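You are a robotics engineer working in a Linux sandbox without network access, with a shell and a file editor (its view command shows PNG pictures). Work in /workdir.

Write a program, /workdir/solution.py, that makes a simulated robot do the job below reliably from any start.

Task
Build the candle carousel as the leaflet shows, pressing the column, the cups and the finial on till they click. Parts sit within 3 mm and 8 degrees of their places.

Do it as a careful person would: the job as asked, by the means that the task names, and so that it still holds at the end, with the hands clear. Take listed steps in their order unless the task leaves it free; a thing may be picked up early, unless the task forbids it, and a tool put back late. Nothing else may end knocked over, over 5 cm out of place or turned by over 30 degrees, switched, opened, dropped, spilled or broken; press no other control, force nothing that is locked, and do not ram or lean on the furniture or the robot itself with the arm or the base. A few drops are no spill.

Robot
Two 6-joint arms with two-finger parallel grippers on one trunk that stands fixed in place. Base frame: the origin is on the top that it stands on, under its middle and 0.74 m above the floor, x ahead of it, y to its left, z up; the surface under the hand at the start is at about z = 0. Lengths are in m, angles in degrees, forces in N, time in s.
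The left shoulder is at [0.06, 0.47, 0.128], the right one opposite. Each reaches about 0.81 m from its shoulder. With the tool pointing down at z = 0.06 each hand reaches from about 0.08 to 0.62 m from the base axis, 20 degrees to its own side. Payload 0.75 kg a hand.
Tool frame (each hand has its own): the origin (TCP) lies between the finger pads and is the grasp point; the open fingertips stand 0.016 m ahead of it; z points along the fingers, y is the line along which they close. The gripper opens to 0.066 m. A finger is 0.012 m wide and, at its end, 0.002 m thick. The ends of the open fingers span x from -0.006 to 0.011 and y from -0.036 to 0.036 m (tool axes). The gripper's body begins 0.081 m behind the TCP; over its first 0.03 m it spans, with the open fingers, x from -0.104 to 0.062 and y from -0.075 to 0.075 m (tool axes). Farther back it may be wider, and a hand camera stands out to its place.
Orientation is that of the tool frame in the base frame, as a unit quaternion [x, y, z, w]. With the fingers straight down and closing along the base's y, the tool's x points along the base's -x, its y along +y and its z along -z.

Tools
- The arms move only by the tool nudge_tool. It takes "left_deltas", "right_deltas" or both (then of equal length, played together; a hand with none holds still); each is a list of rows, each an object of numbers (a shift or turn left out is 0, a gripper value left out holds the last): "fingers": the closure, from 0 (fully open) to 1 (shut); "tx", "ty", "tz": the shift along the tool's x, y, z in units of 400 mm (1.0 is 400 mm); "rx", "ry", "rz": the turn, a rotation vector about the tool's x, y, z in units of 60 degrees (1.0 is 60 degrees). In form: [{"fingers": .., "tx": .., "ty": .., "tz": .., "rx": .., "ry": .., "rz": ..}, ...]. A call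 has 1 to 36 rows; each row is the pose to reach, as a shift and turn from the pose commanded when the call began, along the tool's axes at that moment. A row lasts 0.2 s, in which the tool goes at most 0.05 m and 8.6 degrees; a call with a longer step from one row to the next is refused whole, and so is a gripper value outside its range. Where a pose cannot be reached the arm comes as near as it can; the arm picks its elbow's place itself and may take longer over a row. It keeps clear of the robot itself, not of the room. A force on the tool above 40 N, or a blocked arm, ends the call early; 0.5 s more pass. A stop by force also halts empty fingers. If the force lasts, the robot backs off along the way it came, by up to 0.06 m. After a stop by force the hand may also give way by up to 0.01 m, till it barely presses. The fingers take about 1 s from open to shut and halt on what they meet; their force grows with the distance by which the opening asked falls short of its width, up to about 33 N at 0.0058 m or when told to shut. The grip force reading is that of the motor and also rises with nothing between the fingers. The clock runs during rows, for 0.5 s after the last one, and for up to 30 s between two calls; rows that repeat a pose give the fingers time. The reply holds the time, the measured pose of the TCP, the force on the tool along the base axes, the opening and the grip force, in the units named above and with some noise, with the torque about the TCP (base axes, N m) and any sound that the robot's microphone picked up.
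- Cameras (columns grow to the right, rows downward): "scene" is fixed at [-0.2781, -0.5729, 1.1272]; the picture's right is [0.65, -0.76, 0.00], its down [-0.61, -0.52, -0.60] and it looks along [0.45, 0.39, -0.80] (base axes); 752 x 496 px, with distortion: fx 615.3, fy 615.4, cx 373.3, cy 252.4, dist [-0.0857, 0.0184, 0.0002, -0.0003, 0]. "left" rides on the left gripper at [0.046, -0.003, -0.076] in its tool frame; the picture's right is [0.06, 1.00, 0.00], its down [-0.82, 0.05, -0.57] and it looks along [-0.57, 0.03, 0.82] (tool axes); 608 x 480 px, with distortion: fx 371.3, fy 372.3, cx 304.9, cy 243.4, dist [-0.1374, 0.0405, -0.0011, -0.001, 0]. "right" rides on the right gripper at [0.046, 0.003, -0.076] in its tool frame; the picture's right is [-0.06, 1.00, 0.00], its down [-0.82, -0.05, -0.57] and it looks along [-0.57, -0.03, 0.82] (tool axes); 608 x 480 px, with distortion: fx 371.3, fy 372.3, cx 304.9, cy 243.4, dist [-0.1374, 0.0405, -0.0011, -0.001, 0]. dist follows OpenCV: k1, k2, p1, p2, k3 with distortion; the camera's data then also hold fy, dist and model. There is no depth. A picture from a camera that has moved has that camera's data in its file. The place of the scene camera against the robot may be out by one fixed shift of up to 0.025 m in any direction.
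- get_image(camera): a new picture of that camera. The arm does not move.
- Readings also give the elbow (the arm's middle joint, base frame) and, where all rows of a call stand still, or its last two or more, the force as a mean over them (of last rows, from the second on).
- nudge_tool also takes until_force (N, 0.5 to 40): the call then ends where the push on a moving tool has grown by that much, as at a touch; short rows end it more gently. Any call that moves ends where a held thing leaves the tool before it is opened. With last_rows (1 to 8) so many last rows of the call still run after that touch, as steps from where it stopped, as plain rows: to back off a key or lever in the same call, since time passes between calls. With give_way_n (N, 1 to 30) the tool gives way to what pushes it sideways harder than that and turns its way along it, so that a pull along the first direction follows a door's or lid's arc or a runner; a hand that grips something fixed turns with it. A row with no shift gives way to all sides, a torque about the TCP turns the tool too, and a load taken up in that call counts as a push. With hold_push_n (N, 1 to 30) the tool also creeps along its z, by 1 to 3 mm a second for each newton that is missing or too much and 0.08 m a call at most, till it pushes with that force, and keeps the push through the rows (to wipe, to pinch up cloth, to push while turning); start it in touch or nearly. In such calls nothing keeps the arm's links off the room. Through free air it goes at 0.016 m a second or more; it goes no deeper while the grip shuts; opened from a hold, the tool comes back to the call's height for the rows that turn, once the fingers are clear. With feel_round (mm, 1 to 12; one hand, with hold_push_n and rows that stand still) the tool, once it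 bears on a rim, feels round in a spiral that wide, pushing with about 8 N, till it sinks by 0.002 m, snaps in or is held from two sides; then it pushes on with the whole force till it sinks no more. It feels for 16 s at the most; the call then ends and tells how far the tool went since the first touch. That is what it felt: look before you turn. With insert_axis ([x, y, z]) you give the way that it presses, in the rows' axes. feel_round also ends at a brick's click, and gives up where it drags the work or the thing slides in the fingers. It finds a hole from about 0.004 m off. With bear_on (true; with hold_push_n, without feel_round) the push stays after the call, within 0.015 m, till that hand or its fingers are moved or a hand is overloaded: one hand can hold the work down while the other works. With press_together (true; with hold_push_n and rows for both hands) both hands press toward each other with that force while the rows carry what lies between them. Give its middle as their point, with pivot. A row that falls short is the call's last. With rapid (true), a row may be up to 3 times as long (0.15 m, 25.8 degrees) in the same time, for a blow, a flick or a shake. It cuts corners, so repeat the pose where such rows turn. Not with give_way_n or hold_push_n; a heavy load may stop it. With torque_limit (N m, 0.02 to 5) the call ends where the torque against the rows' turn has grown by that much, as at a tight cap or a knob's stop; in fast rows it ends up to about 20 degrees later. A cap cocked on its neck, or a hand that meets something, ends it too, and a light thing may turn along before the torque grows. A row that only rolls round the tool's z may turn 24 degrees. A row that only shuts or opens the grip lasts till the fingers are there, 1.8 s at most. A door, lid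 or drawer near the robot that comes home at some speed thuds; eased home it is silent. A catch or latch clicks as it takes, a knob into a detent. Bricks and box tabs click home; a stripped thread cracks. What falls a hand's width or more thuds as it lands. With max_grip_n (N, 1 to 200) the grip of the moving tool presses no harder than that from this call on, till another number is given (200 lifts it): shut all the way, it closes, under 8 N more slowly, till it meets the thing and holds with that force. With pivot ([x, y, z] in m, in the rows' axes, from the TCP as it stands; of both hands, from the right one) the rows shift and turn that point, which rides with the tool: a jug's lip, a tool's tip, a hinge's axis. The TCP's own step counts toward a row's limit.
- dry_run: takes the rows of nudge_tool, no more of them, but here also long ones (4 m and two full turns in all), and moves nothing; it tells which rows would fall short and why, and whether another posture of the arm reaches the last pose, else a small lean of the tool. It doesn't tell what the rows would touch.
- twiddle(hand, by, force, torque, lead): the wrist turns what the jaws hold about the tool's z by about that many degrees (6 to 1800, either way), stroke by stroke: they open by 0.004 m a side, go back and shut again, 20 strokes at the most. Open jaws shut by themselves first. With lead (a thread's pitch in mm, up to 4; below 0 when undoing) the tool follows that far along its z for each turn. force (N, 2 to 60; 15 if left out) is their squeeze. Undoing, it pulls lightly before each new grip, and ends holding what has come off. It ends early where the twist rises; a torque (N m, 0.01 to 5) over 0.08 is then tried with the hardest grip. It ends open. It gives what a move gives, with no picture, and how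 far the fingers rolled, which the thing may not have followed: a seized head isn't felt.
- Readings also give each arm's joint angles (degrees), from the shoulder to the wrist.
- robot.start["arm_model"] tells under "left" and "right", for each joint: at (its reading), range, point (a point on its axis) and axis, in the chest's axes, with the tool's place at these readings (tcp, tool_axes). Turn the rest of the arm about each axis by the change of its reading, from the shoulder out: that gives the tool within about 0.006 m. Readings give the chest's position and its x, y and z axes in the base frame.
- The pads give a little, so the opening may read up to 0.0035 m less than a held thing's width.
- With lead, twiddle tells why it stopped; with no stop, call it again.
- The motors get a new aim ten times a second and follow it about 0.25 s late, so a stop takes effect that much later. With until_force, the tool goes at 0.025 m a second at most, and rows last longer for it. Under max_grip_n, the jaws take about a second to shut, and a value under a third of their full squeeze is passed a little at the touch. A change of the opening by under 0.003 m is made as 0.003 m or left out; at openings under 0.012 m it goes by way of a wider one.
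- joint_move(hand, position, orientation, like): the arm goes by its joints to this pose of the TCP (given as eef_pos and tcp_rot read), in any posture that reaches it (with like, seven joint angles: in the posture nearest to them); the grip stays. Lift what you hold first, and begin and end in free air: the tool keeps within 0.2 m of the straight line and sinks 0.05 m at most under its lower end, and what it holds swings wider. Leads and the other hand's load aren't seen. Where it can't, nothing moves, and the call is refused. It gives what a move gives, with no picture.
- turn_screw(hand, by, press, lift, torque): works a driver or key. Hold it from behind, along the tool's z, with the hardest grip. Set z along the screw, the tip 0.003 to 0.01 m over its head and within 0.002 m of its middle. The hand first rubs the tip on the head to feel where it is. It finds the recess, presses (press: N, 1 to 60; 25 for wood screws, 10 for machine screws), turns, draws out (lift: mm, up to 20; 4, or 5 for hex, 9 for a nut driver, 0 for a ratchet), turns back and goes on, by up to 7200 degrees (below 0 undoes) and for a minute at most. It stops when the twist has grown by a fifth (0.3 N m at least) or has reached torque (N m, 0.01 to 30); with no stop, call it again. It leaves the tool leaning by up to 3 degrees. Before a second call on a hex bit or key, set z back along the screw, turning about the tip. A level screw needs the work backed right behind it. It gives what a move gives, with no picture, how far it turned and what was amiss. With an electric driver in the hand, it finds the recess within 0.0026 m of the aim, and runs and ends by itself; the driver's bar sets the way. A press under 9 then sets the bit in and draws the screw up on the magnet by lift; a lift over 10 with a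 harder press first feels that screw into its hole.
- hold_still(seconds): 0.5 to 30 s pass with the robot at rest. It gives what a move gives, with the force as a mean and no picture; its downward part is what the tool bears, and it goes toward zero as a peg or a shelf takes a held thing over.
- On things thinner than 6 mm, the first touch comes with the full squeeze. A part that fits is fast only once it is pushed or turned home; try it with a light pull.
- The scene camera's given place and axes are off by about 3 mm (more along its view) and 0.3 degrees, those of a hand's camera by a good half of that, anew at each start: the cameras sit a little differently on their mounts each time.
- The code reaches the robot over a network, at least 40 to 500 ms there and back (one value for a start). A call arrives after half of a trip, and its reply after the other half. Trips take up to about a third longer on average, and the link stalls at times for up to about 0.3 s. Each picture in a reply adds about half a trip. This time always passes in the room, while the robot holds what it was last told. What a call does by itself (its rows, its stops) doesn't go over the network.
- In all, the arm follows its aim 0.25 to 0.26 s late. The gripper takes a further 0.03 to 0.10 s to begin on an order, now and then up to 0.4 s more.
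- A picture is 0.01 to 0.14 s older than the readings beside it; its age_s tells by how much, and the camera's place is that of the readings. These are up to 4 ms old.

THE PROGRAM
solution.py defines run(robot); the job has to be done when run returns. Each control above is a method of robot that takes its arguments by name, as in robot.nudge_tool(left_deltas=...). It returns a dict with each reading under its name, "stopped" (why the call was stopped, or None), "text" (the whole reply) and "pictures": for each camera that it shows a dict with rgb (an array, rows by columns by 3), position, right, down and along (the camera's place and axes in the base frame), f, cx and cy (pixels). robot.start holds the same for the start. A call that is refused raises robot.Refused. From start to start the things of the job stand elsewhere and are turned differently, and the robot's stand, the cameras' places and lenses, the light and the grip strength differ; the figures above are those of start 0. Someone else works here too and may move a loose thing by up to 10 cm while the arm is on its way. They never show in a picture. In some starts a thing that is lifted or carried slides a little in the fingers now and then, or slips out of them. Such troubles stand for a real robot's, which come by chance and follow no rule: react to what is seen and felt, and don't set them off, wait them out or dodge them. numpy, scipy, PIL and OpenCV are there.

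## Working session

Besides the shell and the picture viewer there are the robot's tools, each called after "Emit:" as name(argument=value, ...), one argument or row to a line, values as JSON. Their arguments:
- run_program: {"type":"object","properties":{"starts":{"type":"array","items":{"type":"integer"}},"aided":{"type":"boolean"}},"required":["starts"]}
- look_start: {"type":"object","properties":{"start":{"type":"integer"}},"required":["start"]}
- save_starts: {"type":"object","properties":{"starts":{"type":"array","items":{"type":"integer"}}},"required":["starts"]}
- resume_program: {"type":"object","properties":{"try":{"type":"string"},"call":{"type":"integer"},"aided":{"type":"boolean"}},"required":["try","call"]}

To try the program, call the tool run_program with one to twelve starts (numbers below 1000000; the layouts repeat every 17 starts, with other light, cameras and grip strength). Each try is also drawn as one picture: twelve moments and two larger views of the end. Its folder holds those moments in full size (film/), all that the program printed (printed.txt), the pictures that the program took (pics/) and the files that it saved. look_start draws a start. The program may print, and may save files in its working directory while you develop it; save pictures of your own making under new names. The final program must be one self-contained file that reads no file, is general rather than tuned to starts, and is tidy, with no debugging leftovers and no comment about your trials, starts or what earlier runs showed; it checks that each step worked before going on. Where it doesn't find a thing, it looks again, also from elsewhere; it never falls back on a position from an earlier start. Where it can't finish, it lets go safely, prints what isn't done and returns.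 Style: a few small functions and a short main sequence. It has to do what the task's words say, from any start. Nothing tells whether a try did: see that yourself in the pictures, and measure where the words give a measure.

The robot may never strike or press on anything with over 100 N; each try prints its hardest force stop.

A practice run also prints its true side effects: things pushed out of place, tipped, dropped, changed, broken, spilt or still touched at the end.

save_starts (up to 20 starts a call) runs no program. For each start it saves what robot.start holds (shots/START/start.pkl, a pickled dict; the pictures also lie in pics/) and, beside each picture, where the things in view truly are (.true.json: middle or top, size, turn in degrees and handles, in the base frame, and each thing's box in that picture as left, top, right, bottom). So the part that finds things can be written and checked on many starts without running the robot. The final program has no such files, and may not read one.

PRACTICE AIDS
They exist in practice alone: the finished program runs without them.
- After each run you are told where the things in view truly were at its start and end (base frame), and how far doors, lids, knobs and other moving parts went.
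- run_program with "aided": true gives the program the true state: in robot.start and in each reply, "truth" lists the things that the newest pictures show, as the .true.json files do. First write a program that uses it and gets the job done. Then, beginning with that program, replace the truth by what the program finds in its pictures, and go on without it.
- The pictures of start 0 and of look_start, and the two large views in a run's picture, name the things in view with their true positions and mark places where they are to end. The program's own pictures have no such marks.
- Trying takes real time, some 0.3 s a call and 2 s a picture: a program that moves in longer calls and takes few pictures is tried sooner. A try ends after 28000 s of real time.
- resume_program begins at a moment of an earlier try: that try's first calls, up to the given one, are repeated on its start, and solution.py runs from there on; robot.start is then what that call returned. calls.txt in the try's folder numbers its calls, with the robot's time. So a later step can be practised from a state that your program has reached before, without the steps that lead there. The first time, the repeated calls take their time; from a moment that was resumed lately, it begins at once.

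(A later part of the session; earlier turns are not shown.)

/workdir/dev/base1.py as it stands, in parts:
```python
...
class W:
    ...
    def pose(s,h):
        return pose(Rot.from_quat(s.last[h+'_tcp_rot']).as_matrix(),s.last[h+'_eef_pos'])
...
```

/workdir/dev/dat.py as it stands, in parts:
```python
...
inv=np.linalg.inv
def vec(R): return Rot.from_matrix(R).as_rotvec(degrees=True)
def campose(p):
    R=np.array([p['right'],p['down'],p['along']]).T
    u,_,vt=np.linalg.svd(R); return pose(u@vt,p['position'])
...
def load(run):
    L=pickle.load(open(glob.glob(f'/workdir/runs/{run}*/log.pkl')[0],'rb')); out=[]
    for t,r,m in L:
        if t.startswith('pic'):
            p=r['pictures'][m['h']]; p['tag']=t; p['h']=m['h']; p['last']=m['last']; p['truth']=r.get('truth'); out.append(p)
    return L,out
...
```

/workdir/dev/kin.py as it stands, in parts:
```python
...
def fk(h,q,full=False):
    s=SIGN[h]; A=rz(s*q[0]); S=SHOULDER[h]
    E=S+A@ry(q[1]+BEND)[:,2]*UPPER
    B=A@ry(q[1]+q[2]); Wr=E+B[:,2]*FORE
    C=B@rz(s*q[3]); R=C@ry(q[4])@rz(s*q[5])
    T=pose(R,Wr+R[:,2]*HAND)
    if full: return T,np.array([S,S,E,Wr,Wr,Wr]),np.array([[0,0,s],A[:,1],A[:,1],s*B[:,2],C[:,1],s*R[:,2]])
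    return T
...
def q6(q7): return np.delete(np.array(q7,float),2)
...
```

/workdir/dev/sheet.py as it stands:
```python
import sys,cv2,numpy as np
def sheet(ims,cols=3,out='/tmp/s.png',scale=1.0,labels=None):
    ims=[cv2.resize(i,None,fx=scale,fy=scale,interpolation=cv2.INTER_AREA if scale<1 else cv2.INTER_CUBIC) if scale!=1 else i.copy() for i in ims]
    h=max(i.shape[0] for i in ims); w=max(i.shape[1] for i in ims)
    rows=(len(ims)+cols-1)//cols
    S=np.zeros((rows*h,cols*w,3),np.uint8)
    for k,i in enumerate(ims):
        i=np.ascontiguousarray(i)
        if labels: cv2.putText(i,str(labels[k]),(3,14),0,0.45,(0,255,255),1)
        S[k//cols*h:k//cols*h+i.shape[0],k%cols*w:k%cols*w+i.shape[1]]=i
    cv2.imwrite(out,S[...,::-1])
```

View /workdir/start0/pics/000_scene.png

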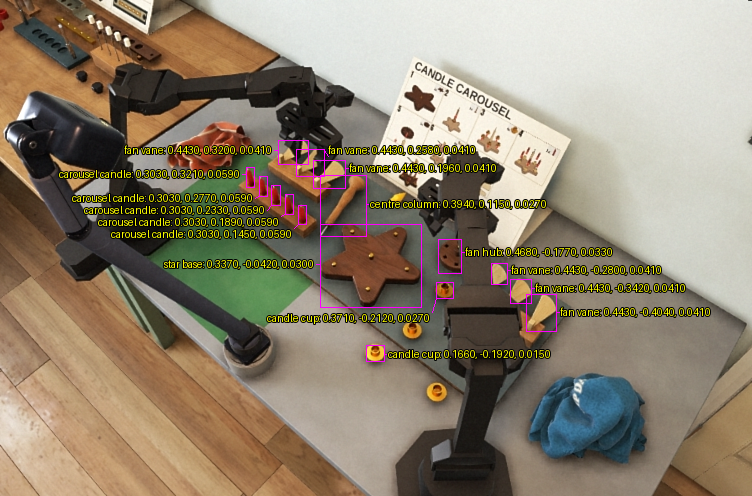

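```bash
cd /workdir; cat dev/cal1.py; echo ------; cat dev/cal2.py; echo ------; cat dev/cal3.py; echo -----; cat dev/cal4.py; echo ----; cat dev/e4.py; cat lsall.py
```

```text
from dat import *
from scipy.optimize import least_squares
def pins3(c,r=0.082,z=0.040,zc=0.048):
    a=np.radians(72*np.arange(5)); return np.r_[[[c[0],c[1],zc]],np.c_[c[0]+r*np.cos(a),c[1]+r*np.sin(a),np.full(5,z)]]
def blobs(rgb):
    f=rgb.astype(np.float32); g=f[...,1]
    th=g-cv2.medianBlur(rgb[...,1].copy(),51)
    m=((th>45)&(f[...,0]>f[...,2])).astype(np.uint8)
    n,lab,st,ce=cv2.connectedComponentsWithStats(m); out=[]
    for i in range(1,n):
        x,y,w,h,a=st[i]
        if a<25 or a>700 or max(w,h)>32 or a<0.55*w*h or x==0 or y==0 or x+w==608 or y+h==480: continue
        ring=cv2.dilate((lab==i).astype(np.uint8),np.ones((13,13)))-cv2.dilate((lab==i).astype(np.uint8),np.ones((7,7)))
        px=f[ring>0]; 
        if np.mean(px[:,0]>1.25*px[:,1])<0.9: continue
        out.append(ce[i])
    return np.array(out).reshape(-1,2)
def perturb(C,x): return C@pose(Rot.from_rotvec(x[3:]).as_matrix(),x[:3])
def match(p,X):
    C=campose(p); uv=proj(p,C,X); B=blobs(p['rgb']); best=(0,0,None)
    for i in range(6):
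        for b in B:
            s=b-uv[i]
            if np.linalg.norm(s)>70: continue
            d=np.linalg.norm(uv[:,None]+s-B[None],axis=2); ok=d.min(1)<22
            sc=(ok.sum(),-d.min(1)[ok].sum())
            if sc>best[:2]: best=(*sc,(np.where(ok)[0],B[d.argmin(1)[ok]]))
    return best[2]
if __name__=='__main__':
    obs=[]
    for run,cy in [('003_start1',0.008),('003_start2',-0.042)]:
        L,P=load(run)
        for p in P:
            m=match(p,pins3([0.327,cy]))
            if m is not None and len(m[0])>=4: obs.append((p,cy,*m))
    print(len(obs),[len(o[2]) for o in obs])
    def solve(g,o):
        p,cy,idx,uv=o; X=pins3([0.327,cy],*g)[idx]; C=campose(p)
        r=least_squares(lambda x:np.r_[(proj(p,perturb(C,x),X)-uv).ravel(),x[:3]/0.05,x[3:]/0.3],np.zeros(6),x_scale=[.01]*3+[.05]*3)
        return r
    r=least_squares(lambda g:np.concatenate([solve(g,o).fun for o in obs[::2]]),[0.082,0.04],x_scale=0.001,diff_step=1e-3)
    print(r.x,np.std(r.fun))
    for o in obs[::5]:
        s=solve(r.x,o); p=o[0]; C=campose(p); C2=perturb(C,s.x)
        print(p['h'],p['tag'],len(o[2]),np.round(np.std(s.fun[:-6]),2),np.round((C2-C)[:3,3]*1000,1),np.round(vec(C2[:3,:3]@C[:3,:3].T),1),np.round(np.degrees(s.x[3:]),1),p['last'][p['h']+'_joint angles'])
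------
from cal1 import *
import sys
def mount(L,h):
    Ms=[]
    s=L[0][1]; T=pose(Rot.from_quat(s[h+'_tcp_rot']).as_matrix(),s[h+'_eef_pos'])
    return inv(T)@campose(s['pictures'][h])
def gravity(h,q):
    T,pts,ax=fk(h,q,True)
    ms=[((pts[1]+pts[2])/2,0.8,2),((pts[2]+pts[3])/2,0.8,3),(T[:3,3]-T[:3,2]*0.11-T[:3,0]*0.02,0.8,6)]
    tau=np.zeros(6)
    for c,m,n in ms:
        for j in range(n): tau[j]+=ax[j]@np.cross(c-pts[j],[0,0,-9.81*m])
    return tau
G=(0.0827,0.0421)
def data(run,cy,h):
    L,P=load(run); M=mount(L,h); obs=[]; prev=None; hist=[]
    k=0; dirs=np.zeros(6)
    for t,r,m in L:
        if t in('move','jmove') and m['h']==h:
            q=q6(r[h+'_joint angles'])
            if prev is not None: dirs=np.clip(dirs+(q-prev)/0.3,-1,1)
            prev=q; F=r[h+'_wrist_force']
        if t.startswith('pic') and m['h']==h:
            p=r['pictures'][h]; mm=match(p,pins3([0.327,cy],*G))
            if mm is None or len(mm[0])<3: continue
            T=campose(p)@inv(M); q=min(ik(h,T),key=lambda s:np.abs(s-prev).sum())
            obs.append(dict(p=p,q=q,idx=mm[0],uv=mm[1],tau=gravity(h,q),dirs=dirs.copy(),tag=t))
    return M,obs
def model(h,M,o,par):
    q=o['q']+par['off']+par['comp']*o['tau']+par['bg']*np.tanh(o['tau']/0.05)+par['bd']*o['dirs']+par['gain']*(o['q']-[55,30,60,0,85,0])/57+par['sin']*np.sin(np.radians(o['q']))+par['cos']*np.cos(np.radians(o['q']))
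    T=fk(h,q); B=pose(Rot.from_rotvec(par['brot'],degrees=True).as_matrix(),par['bpos']/1000); S=pose(p=SHOULDER[h])
    return S@B@inv(S)@T@pose(Rot.from_rotvec(par['trot'],degrees=True).as_matrix(),par['tpos']/1000)@M
SZ=dict(off=6,comp=6,bg=6,bd=6,gain=6,sin=6,cos=6,brot=3,bpos=3,trot=3,tpos=3)
def fit(h,M,obs,cy,use):
    X=pins3([0.327,cy],*G)
    def unpack(x):
        par={k:np.zeros(n) for k,n in SZ.items()}; i=0
        for k in use: par[k]=x[i:i+SZ[k]]; i+=SZ[k]
        return par
    def res(x):
        par=unpack(x); return np.r_[np.concatenate([(proj(o['p'],model(h,M,o,par),X[o['idx']])-o['uv']).ravel() for o in obs]),x*0.1]
    r=least_squares(res,np.zeros(sum(SZ[k] for k in use))); par=unpack(r.x)
    print(use,'rms',np.round(np.std(r.fun[:-len(r.x)]),2))
    return par
if __name__=='__main__':
  np.set_printoptions(precision=2,suppress=True,linewidth=200)
  for run,cy in [('003_start1',0.008),('003_start2',-0.042)]:
    for h in ['left','right']:
        M,obs=data(run,cy,h); print(run,h,len(obs))
        for use in [['off','tpos'],['off','tpos','trot','bpos','brot'],['off','tpos','bpos','comp'],['off','tpos','bpos','comp','bg'],['off','tpos','bpos','comp','bd'],['off','tpos','bpos','comp','gain'],['off','tpos','bpos','comp','sin','cos'],['off','tpos','trot','bpos','brot','comp','bg','bd','gain']]:
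            par=fit(h,M,obs,cy,use)
        print({k:par[k] for k in use})
------
from cal2 import *
np.set_printoptions(precision=2,suppress=True,linewidth=200)
import cal2
def data2(run,cy,h):
    L,P=load(run); M=mount(L,h); obs=[]
    for p in P:
        if p['h']!=h: continue
        prev=q6(p['last'][h+'_joint angles'])
        T=campose(p)@inv(M); q=min(ik(h,T),key=lambda s:np.abs(s-prev).sum())
        o=dict(p=p,q=q,tau=gravity(h,q),dirs=np.zeros(6),tag=p['tag'])
        if p['tag'] in('pic','picstar','pichyst'):
            mm=match(p,pins3([0.327,cy],*G))
            if mm is not None and len(mm[0])>=4: o.update(idx=mm[0],uv=mm[1])
        obs.append(o)
    return M,obs
def resid(h,M,o,par,cy):
    return (proj(o['p'],model(h,M,o,par),pins3([0.327,cy],*G)[o['idx']])-o['uv'])
if __name__=='__main__':
  for run,cy in [('004_start0',-0.042),('003_start2',-0.042)]:
    for h in ['left','right']:
        M,al=data2(run,cy,h); obs=[o for o in al if 'idx' in o]; print(run,h,len(obs))
        for it in range(3):
            par=fit(h,M,obs,cy,['off','tpos','bpos','comp'])
            e=np.array([np.abs(resid(h,M,o,par,cy)).max() for o in obs])
            if e.max()<3: break
            o=obs.pop(e.argmax()); print('drop',o['q'],o['tau'],resid(h,M,o,par,cy).ravel())
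        for use in [['off','tpos','bpos'],['off','tpos','bpos','brot'],['off','tpos','bpos','comp','bg'],['off','tpos','bpos','comp','gain'],['off','tpos','bpos','comp','brot','trot'],['off','tpos','bpos','comp','sin','cos'],['off','tpos','bpos','comp']]:
            par=fit(h,M,obs,cy,use)
        print({k:par[k] for k in use})
-----
from cal3 import *
import os
if not os.path.exists('/tmp/sets.pkl'):
    sets=[]
    for run,cy in [('004_start0',-0.042),('003_start2',-0.042),('003_start1',0.008)]:
        for h in ['left','right']:
            M,al=data2(run,cy,h); obs=[o for o in al if 'idx' in o and not(abs(o['q'][0]-64.69)<0.02 and abs(o['q'][1]-46.15)<0.02)]
            for o in obs: o['p']={k:v for k,v in o['p'].items() if k not in('rgb','truth')}
            sets.append((run,cy,h,M,obs))
    pickle.dump(sets,open('/tmp/sets.pkl','wb'))
sets=pickle.load(open('/tmp/sets.pkl','rb'))
def R(axis,a): return Rot.from_rotvec(np.outer(a,axis)).as_matrix()
X_,Y_,Z_=np.eye(3)
def camera(h,M,q,tau,par):
    s=SIGN[h]; r=np.radians(q)
    q=np.radians(q+par['off']+par['comp']*tau+par['bg']*np.tanh(tau/0.05)+par['gain']*(q-[55,30,60,0,85,0])/57+par['sin']*np.sin(r)+par['cos']*np.cos(r)+par['s2']*np.sin(2*r)+par['c2']*np.cos(2*r))
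    k=np.radians(par['skew']); l=par['len']/1000
    A=Rot.from_rotvec(par['brot'],degrees=True).as_matrix()@R(Z_,s*q[:,0])@rx(par['skew'][0])
    E=SHOULDER[h]+par['bpos']/1000+(A@R(Y_,q[:,1]+np.radians(BEND)))@np.array([0,l[3],UPPER+l[0]])
    B=A@R(Y_,q[:,1])@rx(par['skew'][1])@rz(par['skew'][2])@R(Y_,q[:,2]); W=E+B@np.array([l[2],0,FORE+l[1]])
    Rr=B@rx(par['skew'][3])@R(Z_,s*q[:,3])@rx(par['skew'][4])@R(Y_,q[:,4])@rx(par['skew'][5])@R(Z_,s*q[:,5])
    P=W+Rr@(np.array([0,0,HAND])+par['tpos']/1000+M[:3,3])
    return Rr@Rot.from_rotvec(par['trot'],degrees=True).as_matrix()@M[:3,:3],P
SZ=dict(off=(6,3),comp=(6,.5),bg=(6,.3),gain=(6,.5),sin=(6,.3),cos=(6,.3),s2=(6,.3),c2=(6,.3),brot=(3,.5),bpos=(3,10),trot=(3,.2),tpos=(3,1.5),skew=(6,.3),len=(4,1),intr=(4,2))
def joint(use,shared=True):
    n=sum(SZ[k][0] for k in use); sig=np.concatenate([np.full(SZ[k][0],SZ[k][1]) for k in use])
    def unpack(x):
        par={k:np.zeros(n[0]) for k,n in SZ.items()}; i=0
        for k in use: par[k]=x[i:i+SZ[k][0]]; i+=SZ[k][0]
        return par
    pre=[]
    for run,cy,h,M,obs in sets:
        pre.append((np.array([o['q'] for o in obs]),np.array([o['tau'] for o in obs]),np.concatenate([[i]*len(o['idx']) for i,o in enumerate(obs)]),np.concatenate([o['idx'] for o in obs]),np.concatenate([o['uv'] for o in obs])))
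    def res1(k,x,g):
        run,cy,h,M,obs=sets[k]; q,tau,ii,idx,uv=pre[k]; par=unpack(x)
        Rc,P=camera(h,M,q,tau,par); X=pins3([0.327,cy],g[0]/1000,g[1]/1000)[idx]
        Xc=np.einsum('nij,ni->nj',Rc[ii],X-P[ii]); p=dict(obs[0]['p']); p['f']+=par['intr'][0]+g[2]; p['fy']+=par['intr'][1]*.2+par['intr'][0]+g[2]; p['cx']+=par['intr'][2]+g[3]; p['cy']+=par['intr'][3]+g[4]
        return (proj(p,np.eye(4),Xc)-uv).ravel()
    def res(x): return np.concatenate([res1(k,x[5+k*n:5+(k+1)*n],x[:5]) for k in range(len(sets))]+[0.3*x[5:]/np.tile(sig,len(sets))])
    x=np.r_[82.7,42.1,0,0,0,np.zeros(n*len(sets))]
    for it in range(4):
        r0=res(x); J=np.zeros((len(r0),len(x))); o=0
        for k in range(len(sets)):
            xs=x[5+k*n:5+(k+1)*n]; b=res1(k,xs,x[:5])
            for j in range(5): d=np.eye(5)[j]*1e-3; J[o:o+len(b),j]=(res1(k,xs,x[:5]+d)-b)/1e-3
            for j in range(n): d=np.eye(n)[j]*1e-3; J[o:o+len(b),5+k*n+j]=(res1(k,xs+d,x[:5])-b)/1e-3
            o+=len(b)
        J[o:,5:]=np.diag(0.3/np.tile(sig,len(sets)))
        x=x-np.linalg.lstsq(J,r0,rcond=None)[0]
    print(use[3:],x[:5],np.array([np.std(res1(k,x[5+k*n:5+(k+1)*n],x[:5])) for k in range(len(sets))]))
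    return [unpack(x[5+k*n:5+(k+1)*n]) for k in range(len(sets))]
if __name__=='__main__':
    b=['off','bpos','tpos']
    for ex in [[],['comp'],['brot'],['trot'],['bg'],['gain'],['sin','cos'],['s2','c2'],['skew'],['len'],['intr'],['comp','brot','trot'],['comp','brot','trot','bg'],['comp','brot','trot','gain'],['comp','brot','trot','sin','cos'],['comp','brot','trot','skew','len']]:
        ps=joint(b+ex)
    for p in joint(b+['comp','brot','trot']): print({k:p[k] for k in b+['comp','brot','trot']})
----
def run(robot):
    w=S(robot); rng=np.random.default_rng(2); np.set_printoptions(suppress=True,linewidth=200)
    try:
        w.jmove('right',tool([0.30,-0.45,0.25],0,0)); h='left'
        for T in [tool([0.33,0.09,0.12],-20,15),tool([0.33,0.0,0.25],120,-40)]:
            w.jmove(h,pose(p=[0,0,0.05])@T)
            for t in (0.5,0.5,1,3): w.rest(h,t)
            for i in range(6): w.step(h,T)
            for t in (0.5,1,3): w.rest(h,t)
            for k in range(4):
                T=pose(p=rng.normal(0,0.0015,3))@T; say('new')
                for i in range(4): w.step(h,T)
            for k in range(6):
                T=pose(p=[0,0,-0.004])@T; w.step(h,T,tag='down',hold=0)
    finally:
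        w.save()
import json,pickle,sys
for s in map(int,sys.argv[1:]):
    seen={}
    for c in ['scene','left','right']:
        d=json.load(open(f'shots/{s}/pics/000_{c}.true.json'))
        for t in d['things']:
            seen[(t['name'],tuple(t['centre']))]=t
        if s==0: print([k for k in d])
    print('---',s)
    for k in sorted(seen):
        t=seen[k]; print(t['name'],t['centre'],t['size'],t['yaw'],t['tilt'],t['foot_top_z'],{a:b for a,b in t.items() if a not in('name','centre','size','yaw','tilt','foot_top_z','box')} or '')
```

```bash
cd /workdir; python lsall.py 1 | head -30; ls pics shots/1 shots/1/pics runs/004_start0 | head -50; cat runs/004_start0/calls.txt | head -20
```

```text
--- 1
candle cup [0.176, -0.21, 0.015] [0.038, 0.038, 0.029] 82.0 0 [0.0, 0.029] 
candle cup [0.34, -0.145, 0.027] [0.038, 0.038, 0.029] -49.0 0 [0.012, 0.041] 
carousel candle [0.303, 0.195, 0.059] [0.014, 0.014, 0.078] -90.0 0 [0.02, 0.098] 
carousel candle [0.303, 0.239, 0.059] [0.014, 0.014, 0.078] -90.0 0 [0.02, 0.098] 
carousel candle [0.303, 0.283, 0.059] [0.014, 0.014, 0.078] -90.0 0 [0.02, 0.098] 
carousel candle [0.303, 0.327, 0.059] [0.014, 0.014, 0.078] -90.0 0 [0.02, 0.098] 
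carousel candle [0.303, 0.371, 0.059] [0.014, 0.014, 0.078] -90.0 0 [0.02, 0.098] 
centre column [0.43, 0.163, 0.027] [0.042, 0.042, 0.18] -169.0 95 [-0.002, 0.055] 
fan hub [0.468, -0.127, 0.033] [0.083, 0.083, 0.042] -90.0 0 [0.012, 0.054] 
fan vane [0.443, -0.354, 0.041] [0.091, 0.039, 0.04] 0.0 3 [0.018, 0.063] 
fan vane [0.443, -0.292, 0.041] [0.091, 0.039, 0.04] 0.0 3 [0.018, 0.063] 
fan vane [0.443, -0.23, 0.041] [0.091, 0.039, 0.04] 0.0 3 [0.018, 0.063] 
fan vane [0.443, 0.246, 0.041] [0.091, 0.039, 0.04] 0.0 3 [0.018, 0.063] 
fan vane [0.443, 0.308, 0.041] [0.091, 0.039, 0.04] 0.0 3 [0.018, 0.063] 
fan vane [0.443, 0.37, 0.041] [0.091, 0.039, 0.04] 0.0 3 [0.018, 0.063] 
star base [0.337, 0.008, 0.03] [0.22, 0.209, 0.036] -90.0 0 [0.012, 0.048] 
pics:

runs/004_start0:
calls.txt
film
film.png
log.pkl
pics
printed.txt
say.txt
solution.py

shots/1:
pics
start.pkl

shots/1/pics:
000_left.json
000_left.png
000_left.true.json
000_right.json
000_right.png
000_right.true.json
000_scene.json
000_scene.png
000_scene.true.json
1 1.5 s joint_move
2 5.1 s joint_move
3 5.2 s get_image
4 6.9 s joint_move
5 7.0 s get_image
6 8.3 s joint_move
7 8.5 s get_image
8 9.5 s joint_move
9 9.7 s get_image
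10 11.5 s joint_move
11 11.6 s get_image
12 13.5 s joint_move
13 13.6 s get_image
14 15.1 s joint_move
15 15.2 s get_image
16 17.0 s joint_move
17 17.1 s get_image
18 18.2 s joint_move
19 18.4 s get_image
20 19.6 s joint_move
```

```bash
cd /workdir; ls runs/002_start0/pics | head -80 | tr '\n' ' '; ls runs/002_start0/film; cat dev/e1.py | head -40; cat dev/e3.py
```

```text
000_left.json 000_left.png 000_right.json 000_right.png 000_scene.json 000_scene.png 002_scene.json 002_scene.png 004_left.json 004_left.png 006_left.json 006_left.png 008_left.json 008_left.png 011_left.json 011_left.png 013_left.json 013_left.png 015_left.json 015_left.png 017_left.json 017_left.png 020_left.json 020_left.png 022_left.json 022_left.png 025_left.json 025_left.png 027_right.json 027_right.png 029_right.json 029_right.png 032_right.json 032_right.png 034_right.json 034_right.png 036_right.json 036_right.png 039_right.json 039_right.png 00_0s.png
01_2s.png
02_2s.png
03_8s.png
04_13s.png
05_13s.png
06_19s.png
07_19s.png
08_25s.png
09_33s.png
10_33s.png
11_34s.png
def run(robot):
    w=W(robot)
    print(robot.start.keys())
    try:
        w.move('right',[0.25,-0.33,0.3],DOWN)
        print(w.last['text'])
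        r=w.pic('scene'); print(r['text'], r.keys())
        for p,R in [([0.40,0.06,0.26],ry(-25)@DOWN),([0.45,0.06,0.22],ry(-25)@DOWN),([0.45,-0.08,0.22],ry(-25)@DOWN),([0.46,-0.08,0.16],ry(-25)@DOWN),([0.46,0.06,0.16],ry(-25)@DOWN),
             ([0.33,-0.04,0.25],ry(30)@DOWN),([0.33,-0.04,0.12],ry(0)@DOWN),([0.40,0.12,0.11],ry(0)@DOWN),([0.40,0.25,0.12],ry(0)@DOWN),([0.25,0.25,0.16],ry(0)@DOWN)]:
            w.move('left',p,R)
            w.pic('left')
        for p,R in [([0.3,-0.25,0.25],ry(30)@DOWN),([0.35,-0.21,0.08],DOWN),([0.44,-0.177,0.08],DOWN),([0.41,-0.28,0.09],DOWN),([0.41,-0.28,0.10],rz(60)@DOWN),([0.41,-0.28,0.10],rz(-60)@DOWN)]:
            w.move('right',p,R)
            w.pic('right')
    finally:
        w.save()
def run(robot):
    w=W(robot); rng=np.random.default_rng(2)
    tr=robot.start['truth']
    star=np.array([t['centre'] for t in tr if t['name']=='star base'][0])-[0.01,0,0]
    def shots(h,target,n,dr,tag,zmin=0.11,lr=(-100,30),off=0.035):
        poses=[]
        for k in range(20000):
            if len(poses)>=n: break
            T=view(target,rng.uniform(-180,180),rng.uniform(*lr),rng.uniform(*dr),off)
            if not safe(T,zmin): continue
            sols=[q for q in ik(h,T) if q[2]>25 and abs(q[3])<120 and abs(q[5])<168 and 8<q[4]<120]
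            if sols: poses.append((T,sols[0]))
        poses.sort(key=lambda a:a[1][5])
        for T,q in poses:
            if zmin<0.11:
                w.move(h,pose(p=[0,0,0.07])@w.cmd[h])
                if not w.jmove(h,pose(p=[0,0,0.07])@T): continue
                w.move(h,T); w.pic(h,tag)
            elif w.jmove(h,T,q): w.pic(h,tag)
        w.move(h,pose(p=[0,0,0.05])@w.cmd[h])
    try:
        for h in ['left','right']:
            o='right' if h=='left' else 'left'
            w.jmove(o,tool([0.30,-SIGN[o]*0.45,0.25],0,0))
            shots(h,star,30,(0.1,0.3),'star',0.14)
            if h=='left':
                shots(h,[0.394,0.115,0.03],4,(0.1,0.13),'column',0.11,(-50,0))
                shots(h,[0.49,0.03,0.02],5,(0.04,0.07),'finial',0.07,(-40,30))
                shots(h,[0.303,0.233,0.06],5,(0.08,0.14),'candle',0.115,(-70,40))
            else:
                shots(h,[0.468,-0.177,0.03],5,(0.06,0.1),'hub',0.085,(-40,40))
                shots(h,[0.43,-0.342,0.04],7,(0.07,0.14),'vane',0.085,(-60,40))
                shots(h,[0.166,-0.192,0.015],5,(0.04,0.08),'cup',0.06,(-40,40))
    finally:
        w.save()
```

View /workdir/start0/pics/000_left.png

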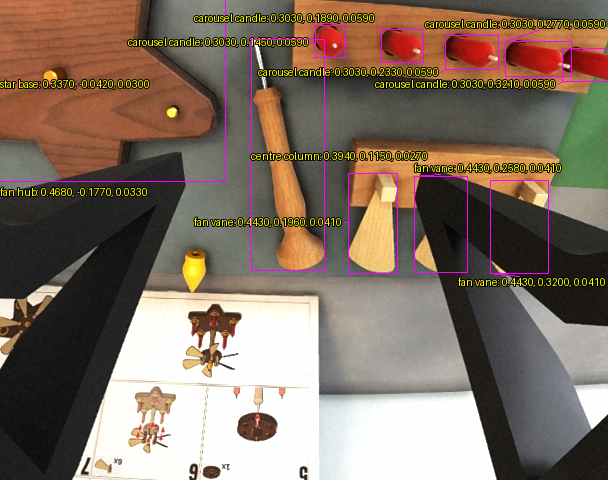

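```bash
cd /workdir; rm -f /tmp/a.png; python -c "
import cv2,numpy as np,sys
sys.path.insert(0,'dev')
from sheet import sheet
ims=[cv2.imread(f'runs/002_start0/pics/{n}_left.png')[::-1,::-1,::-1] for n in ['006','008']]
sheet(ims,2,'/tmp/a.png',1.3)
"; python -c "
import cv2
print(cv2.imread('/workdir/runs/002_start0/film/05_13s.png').shape)"
```

```text
(400, 640, 3)
```

View /tmp/a.png

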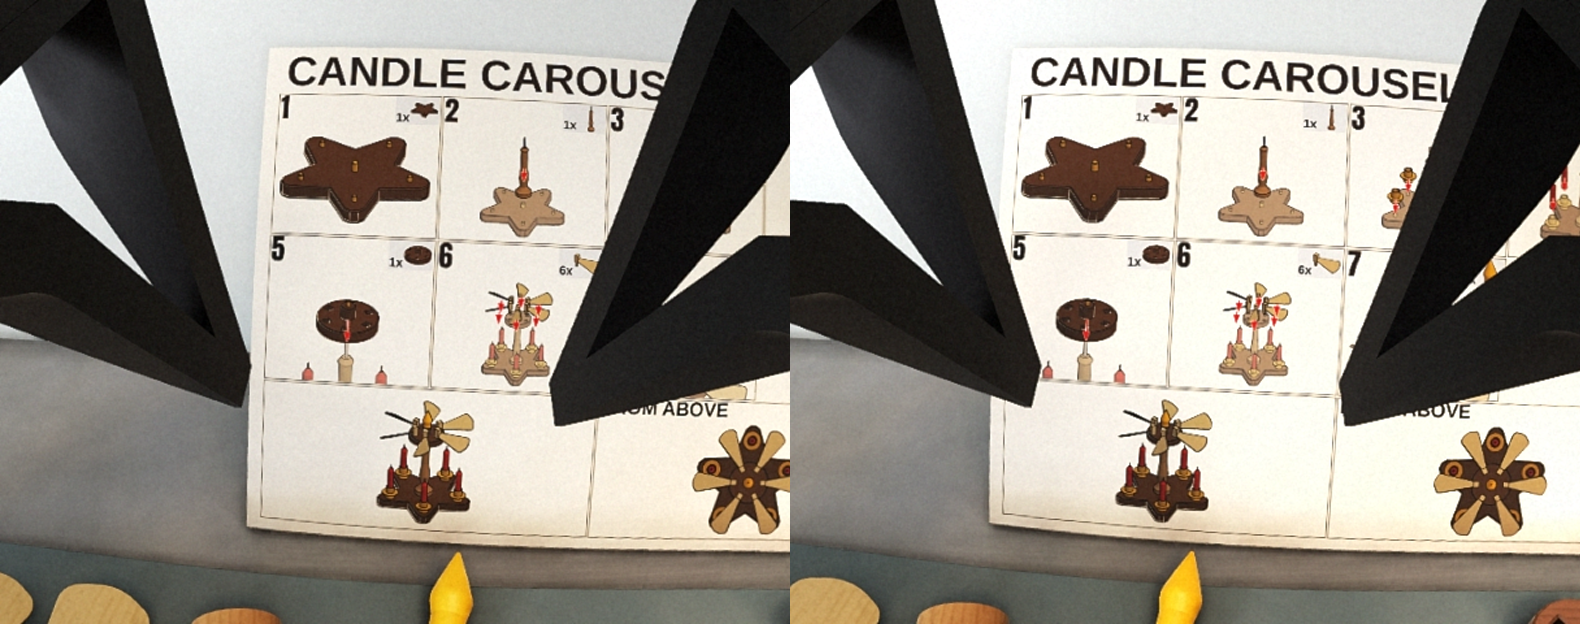

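View /workdir/runs/002_start0/film/05_13s.png

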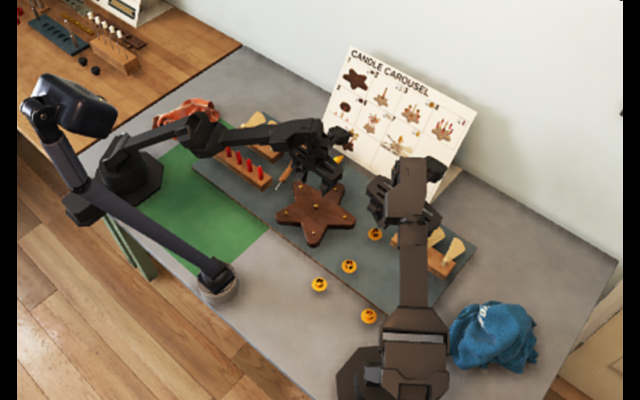

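```bash
cd /workdir; df -h . | tail -1; du -sh runs/*; python -c "
import sys,pickle; sys.path.insert(0,'dev')
from dat import *
np.set_printoptions(precision=4,suppress=True,linewidth=200)
for s in range(0,17,2):
    r=pickle.load(open(f'shots/{s}/start.pkl','rb'))
    for h in ['left']:
        T=pose(Rot.from_quat(r[h+'_tcp_rot']).as_matrix(),r[h+'_eef_pos']); M=inv(T)@campose(r['pictures'][h])
        p=r['pictures'][h]
        print(s,r[h+'_tcp_rot'],((fk(h,q6(r[h+'_joint angles']))-T)[:3,3]*1000).round(1),M[:3,3],vec(M[:3,:3]).round(2),p['f'],p['cx'],p['rgb'].shape)
print(r.keys()); print(r['text'][:1500])
"
```

```text
/dev/vda        252G  2.0G   80G   3% /
29M	runs/002_start0
88M	runs/003_start1
88M	runs/003_start2
125M	runs/004_start0
8.8M	runs/005_start1
9.1M	runs/006_start1
0 [0.003, 1.0, 0.008, -0.006] [-0.1 -0.4 -0.4] [ 0.0461 -0.0023 -0.0761] [-28.06 -26.28  83.68] 371.3 304.9 (480, 608, 3)
2 [0.002, 1.0, 0.009, -0.007] [-0.2 -0.3  0.3] [ 0.0475 -0.0031 -0.0762] [-28.09 -26.5   83.7 ] 371.3 304.9 (480, 608, 3)
4 [0.002, 1.0, 0.008, -0.007] [ 0.4  0.2 -0.2] [ 0.0458 -0.0029 -0.0759] [-28.18 -26.45  83.57] 371.3 304.9 (480, 608, 3)
6 [0.001, 1.0, 0.005, -0.009] [-0.2 -0.1  0.3] [ 0.0469 -0.0036 -0.076 ] [-28.12 -26.44  83.62] 371.3 304.9 (480, 608, 3)
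8 [0.002, 1.0, 0.009, -0.008] [-0.2  0.1  0.2] [ 0.0462 -0.0038 -0.0763] [-28.   -26.46  83.65] 371.3 304.9 (480, 608, 3)
10 [0.002, 1.0, 0.009, -0.007] [-0.1  0.1 -0.2] [ 0.0477 -0.0028 -0.076 ] [-27.98 -26.45  83.67] 371.3 304.9 (480, 608, 3)
12 [0.002, 1.0, 0.009, -0.007] [ 0.2 -0.1  0.1] [ 0.0467 -0.0019 -0.0759] [-28.08 -26.55  83.51] 371.3 304.9 (480, 608, 3)
14 [0.001, 1.0, 0.007, -0.008] [ 0.3  0.2 -0.3] [ 0.0459 -0.0023 -0.076 ] [-28.11 -26.47  83.71] 371.3 304.9 (480, 608, 3)
16 [0.003, 1.0, 0.008, -0.007] [ 0.1 -0.1  0.3] [ 0.047  -0.0028 -0.076 ] [-28.06 -26.46  83.51] 371.3 304.9 (480, 608, 3)
dict_keys(['stopped', 'text', 'time', 'left_eef_pos', 'left_tcp_rot', 'left_wrist_force', 'left_moment', 'left_opening', 'left_finger_force', 'left_joint angles', 'left_elbow', 'right_eef_pos', 'right_tcp_rot', 'right_wrist_force', 'right_moment', 'right_opening', 'right_finger_force', 'right_joint angles', 'right_elbow', 'chest position', 'chest axes', 'pictures', 'arm_model'])
time: 0.0
left_eef_pos: [0.3335, 0.1168, 0.2698]
left_tcp_rot: [0.003, 1.0, 0.008, -0.007]
left_wrist_force: [-0.3, 1.0, -1.0]
left_moment: [0.01, 0.01, -0.01]
left_opening: 0.066
left_finger_force: 0.0
left_joint angles: [52.2, 20.9, 0.0, 53.1, 0.1, 107.2, 51.9]
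left_elbow: [0.16, 0.341, 0.387]
right_eef_pos: [0.3335, -0.1127, 0.2258]
right_tcp_rot: [-0.004, 1.0, -0.01, -0.007]
right_wrist_force: [0.4, 0.4, 0.1]
right_moment: [0.0, -0.03, 0.01]
right_opening: 0.066
right_finger_force: 0.0
right_joint angles: [52.6, 19.6, 0.0, 63.7, 0.0, 98.1, 52.1]
right_elbow: [0.155, -0.345, 0.3909]
chest position: [-0.0001, 0.0, 0.128]
chest axes: [[1.0, 0.0004, 0.0], [-0.0004, 1.0, 0.0], [0.0, 0.0, 1.0]]
```

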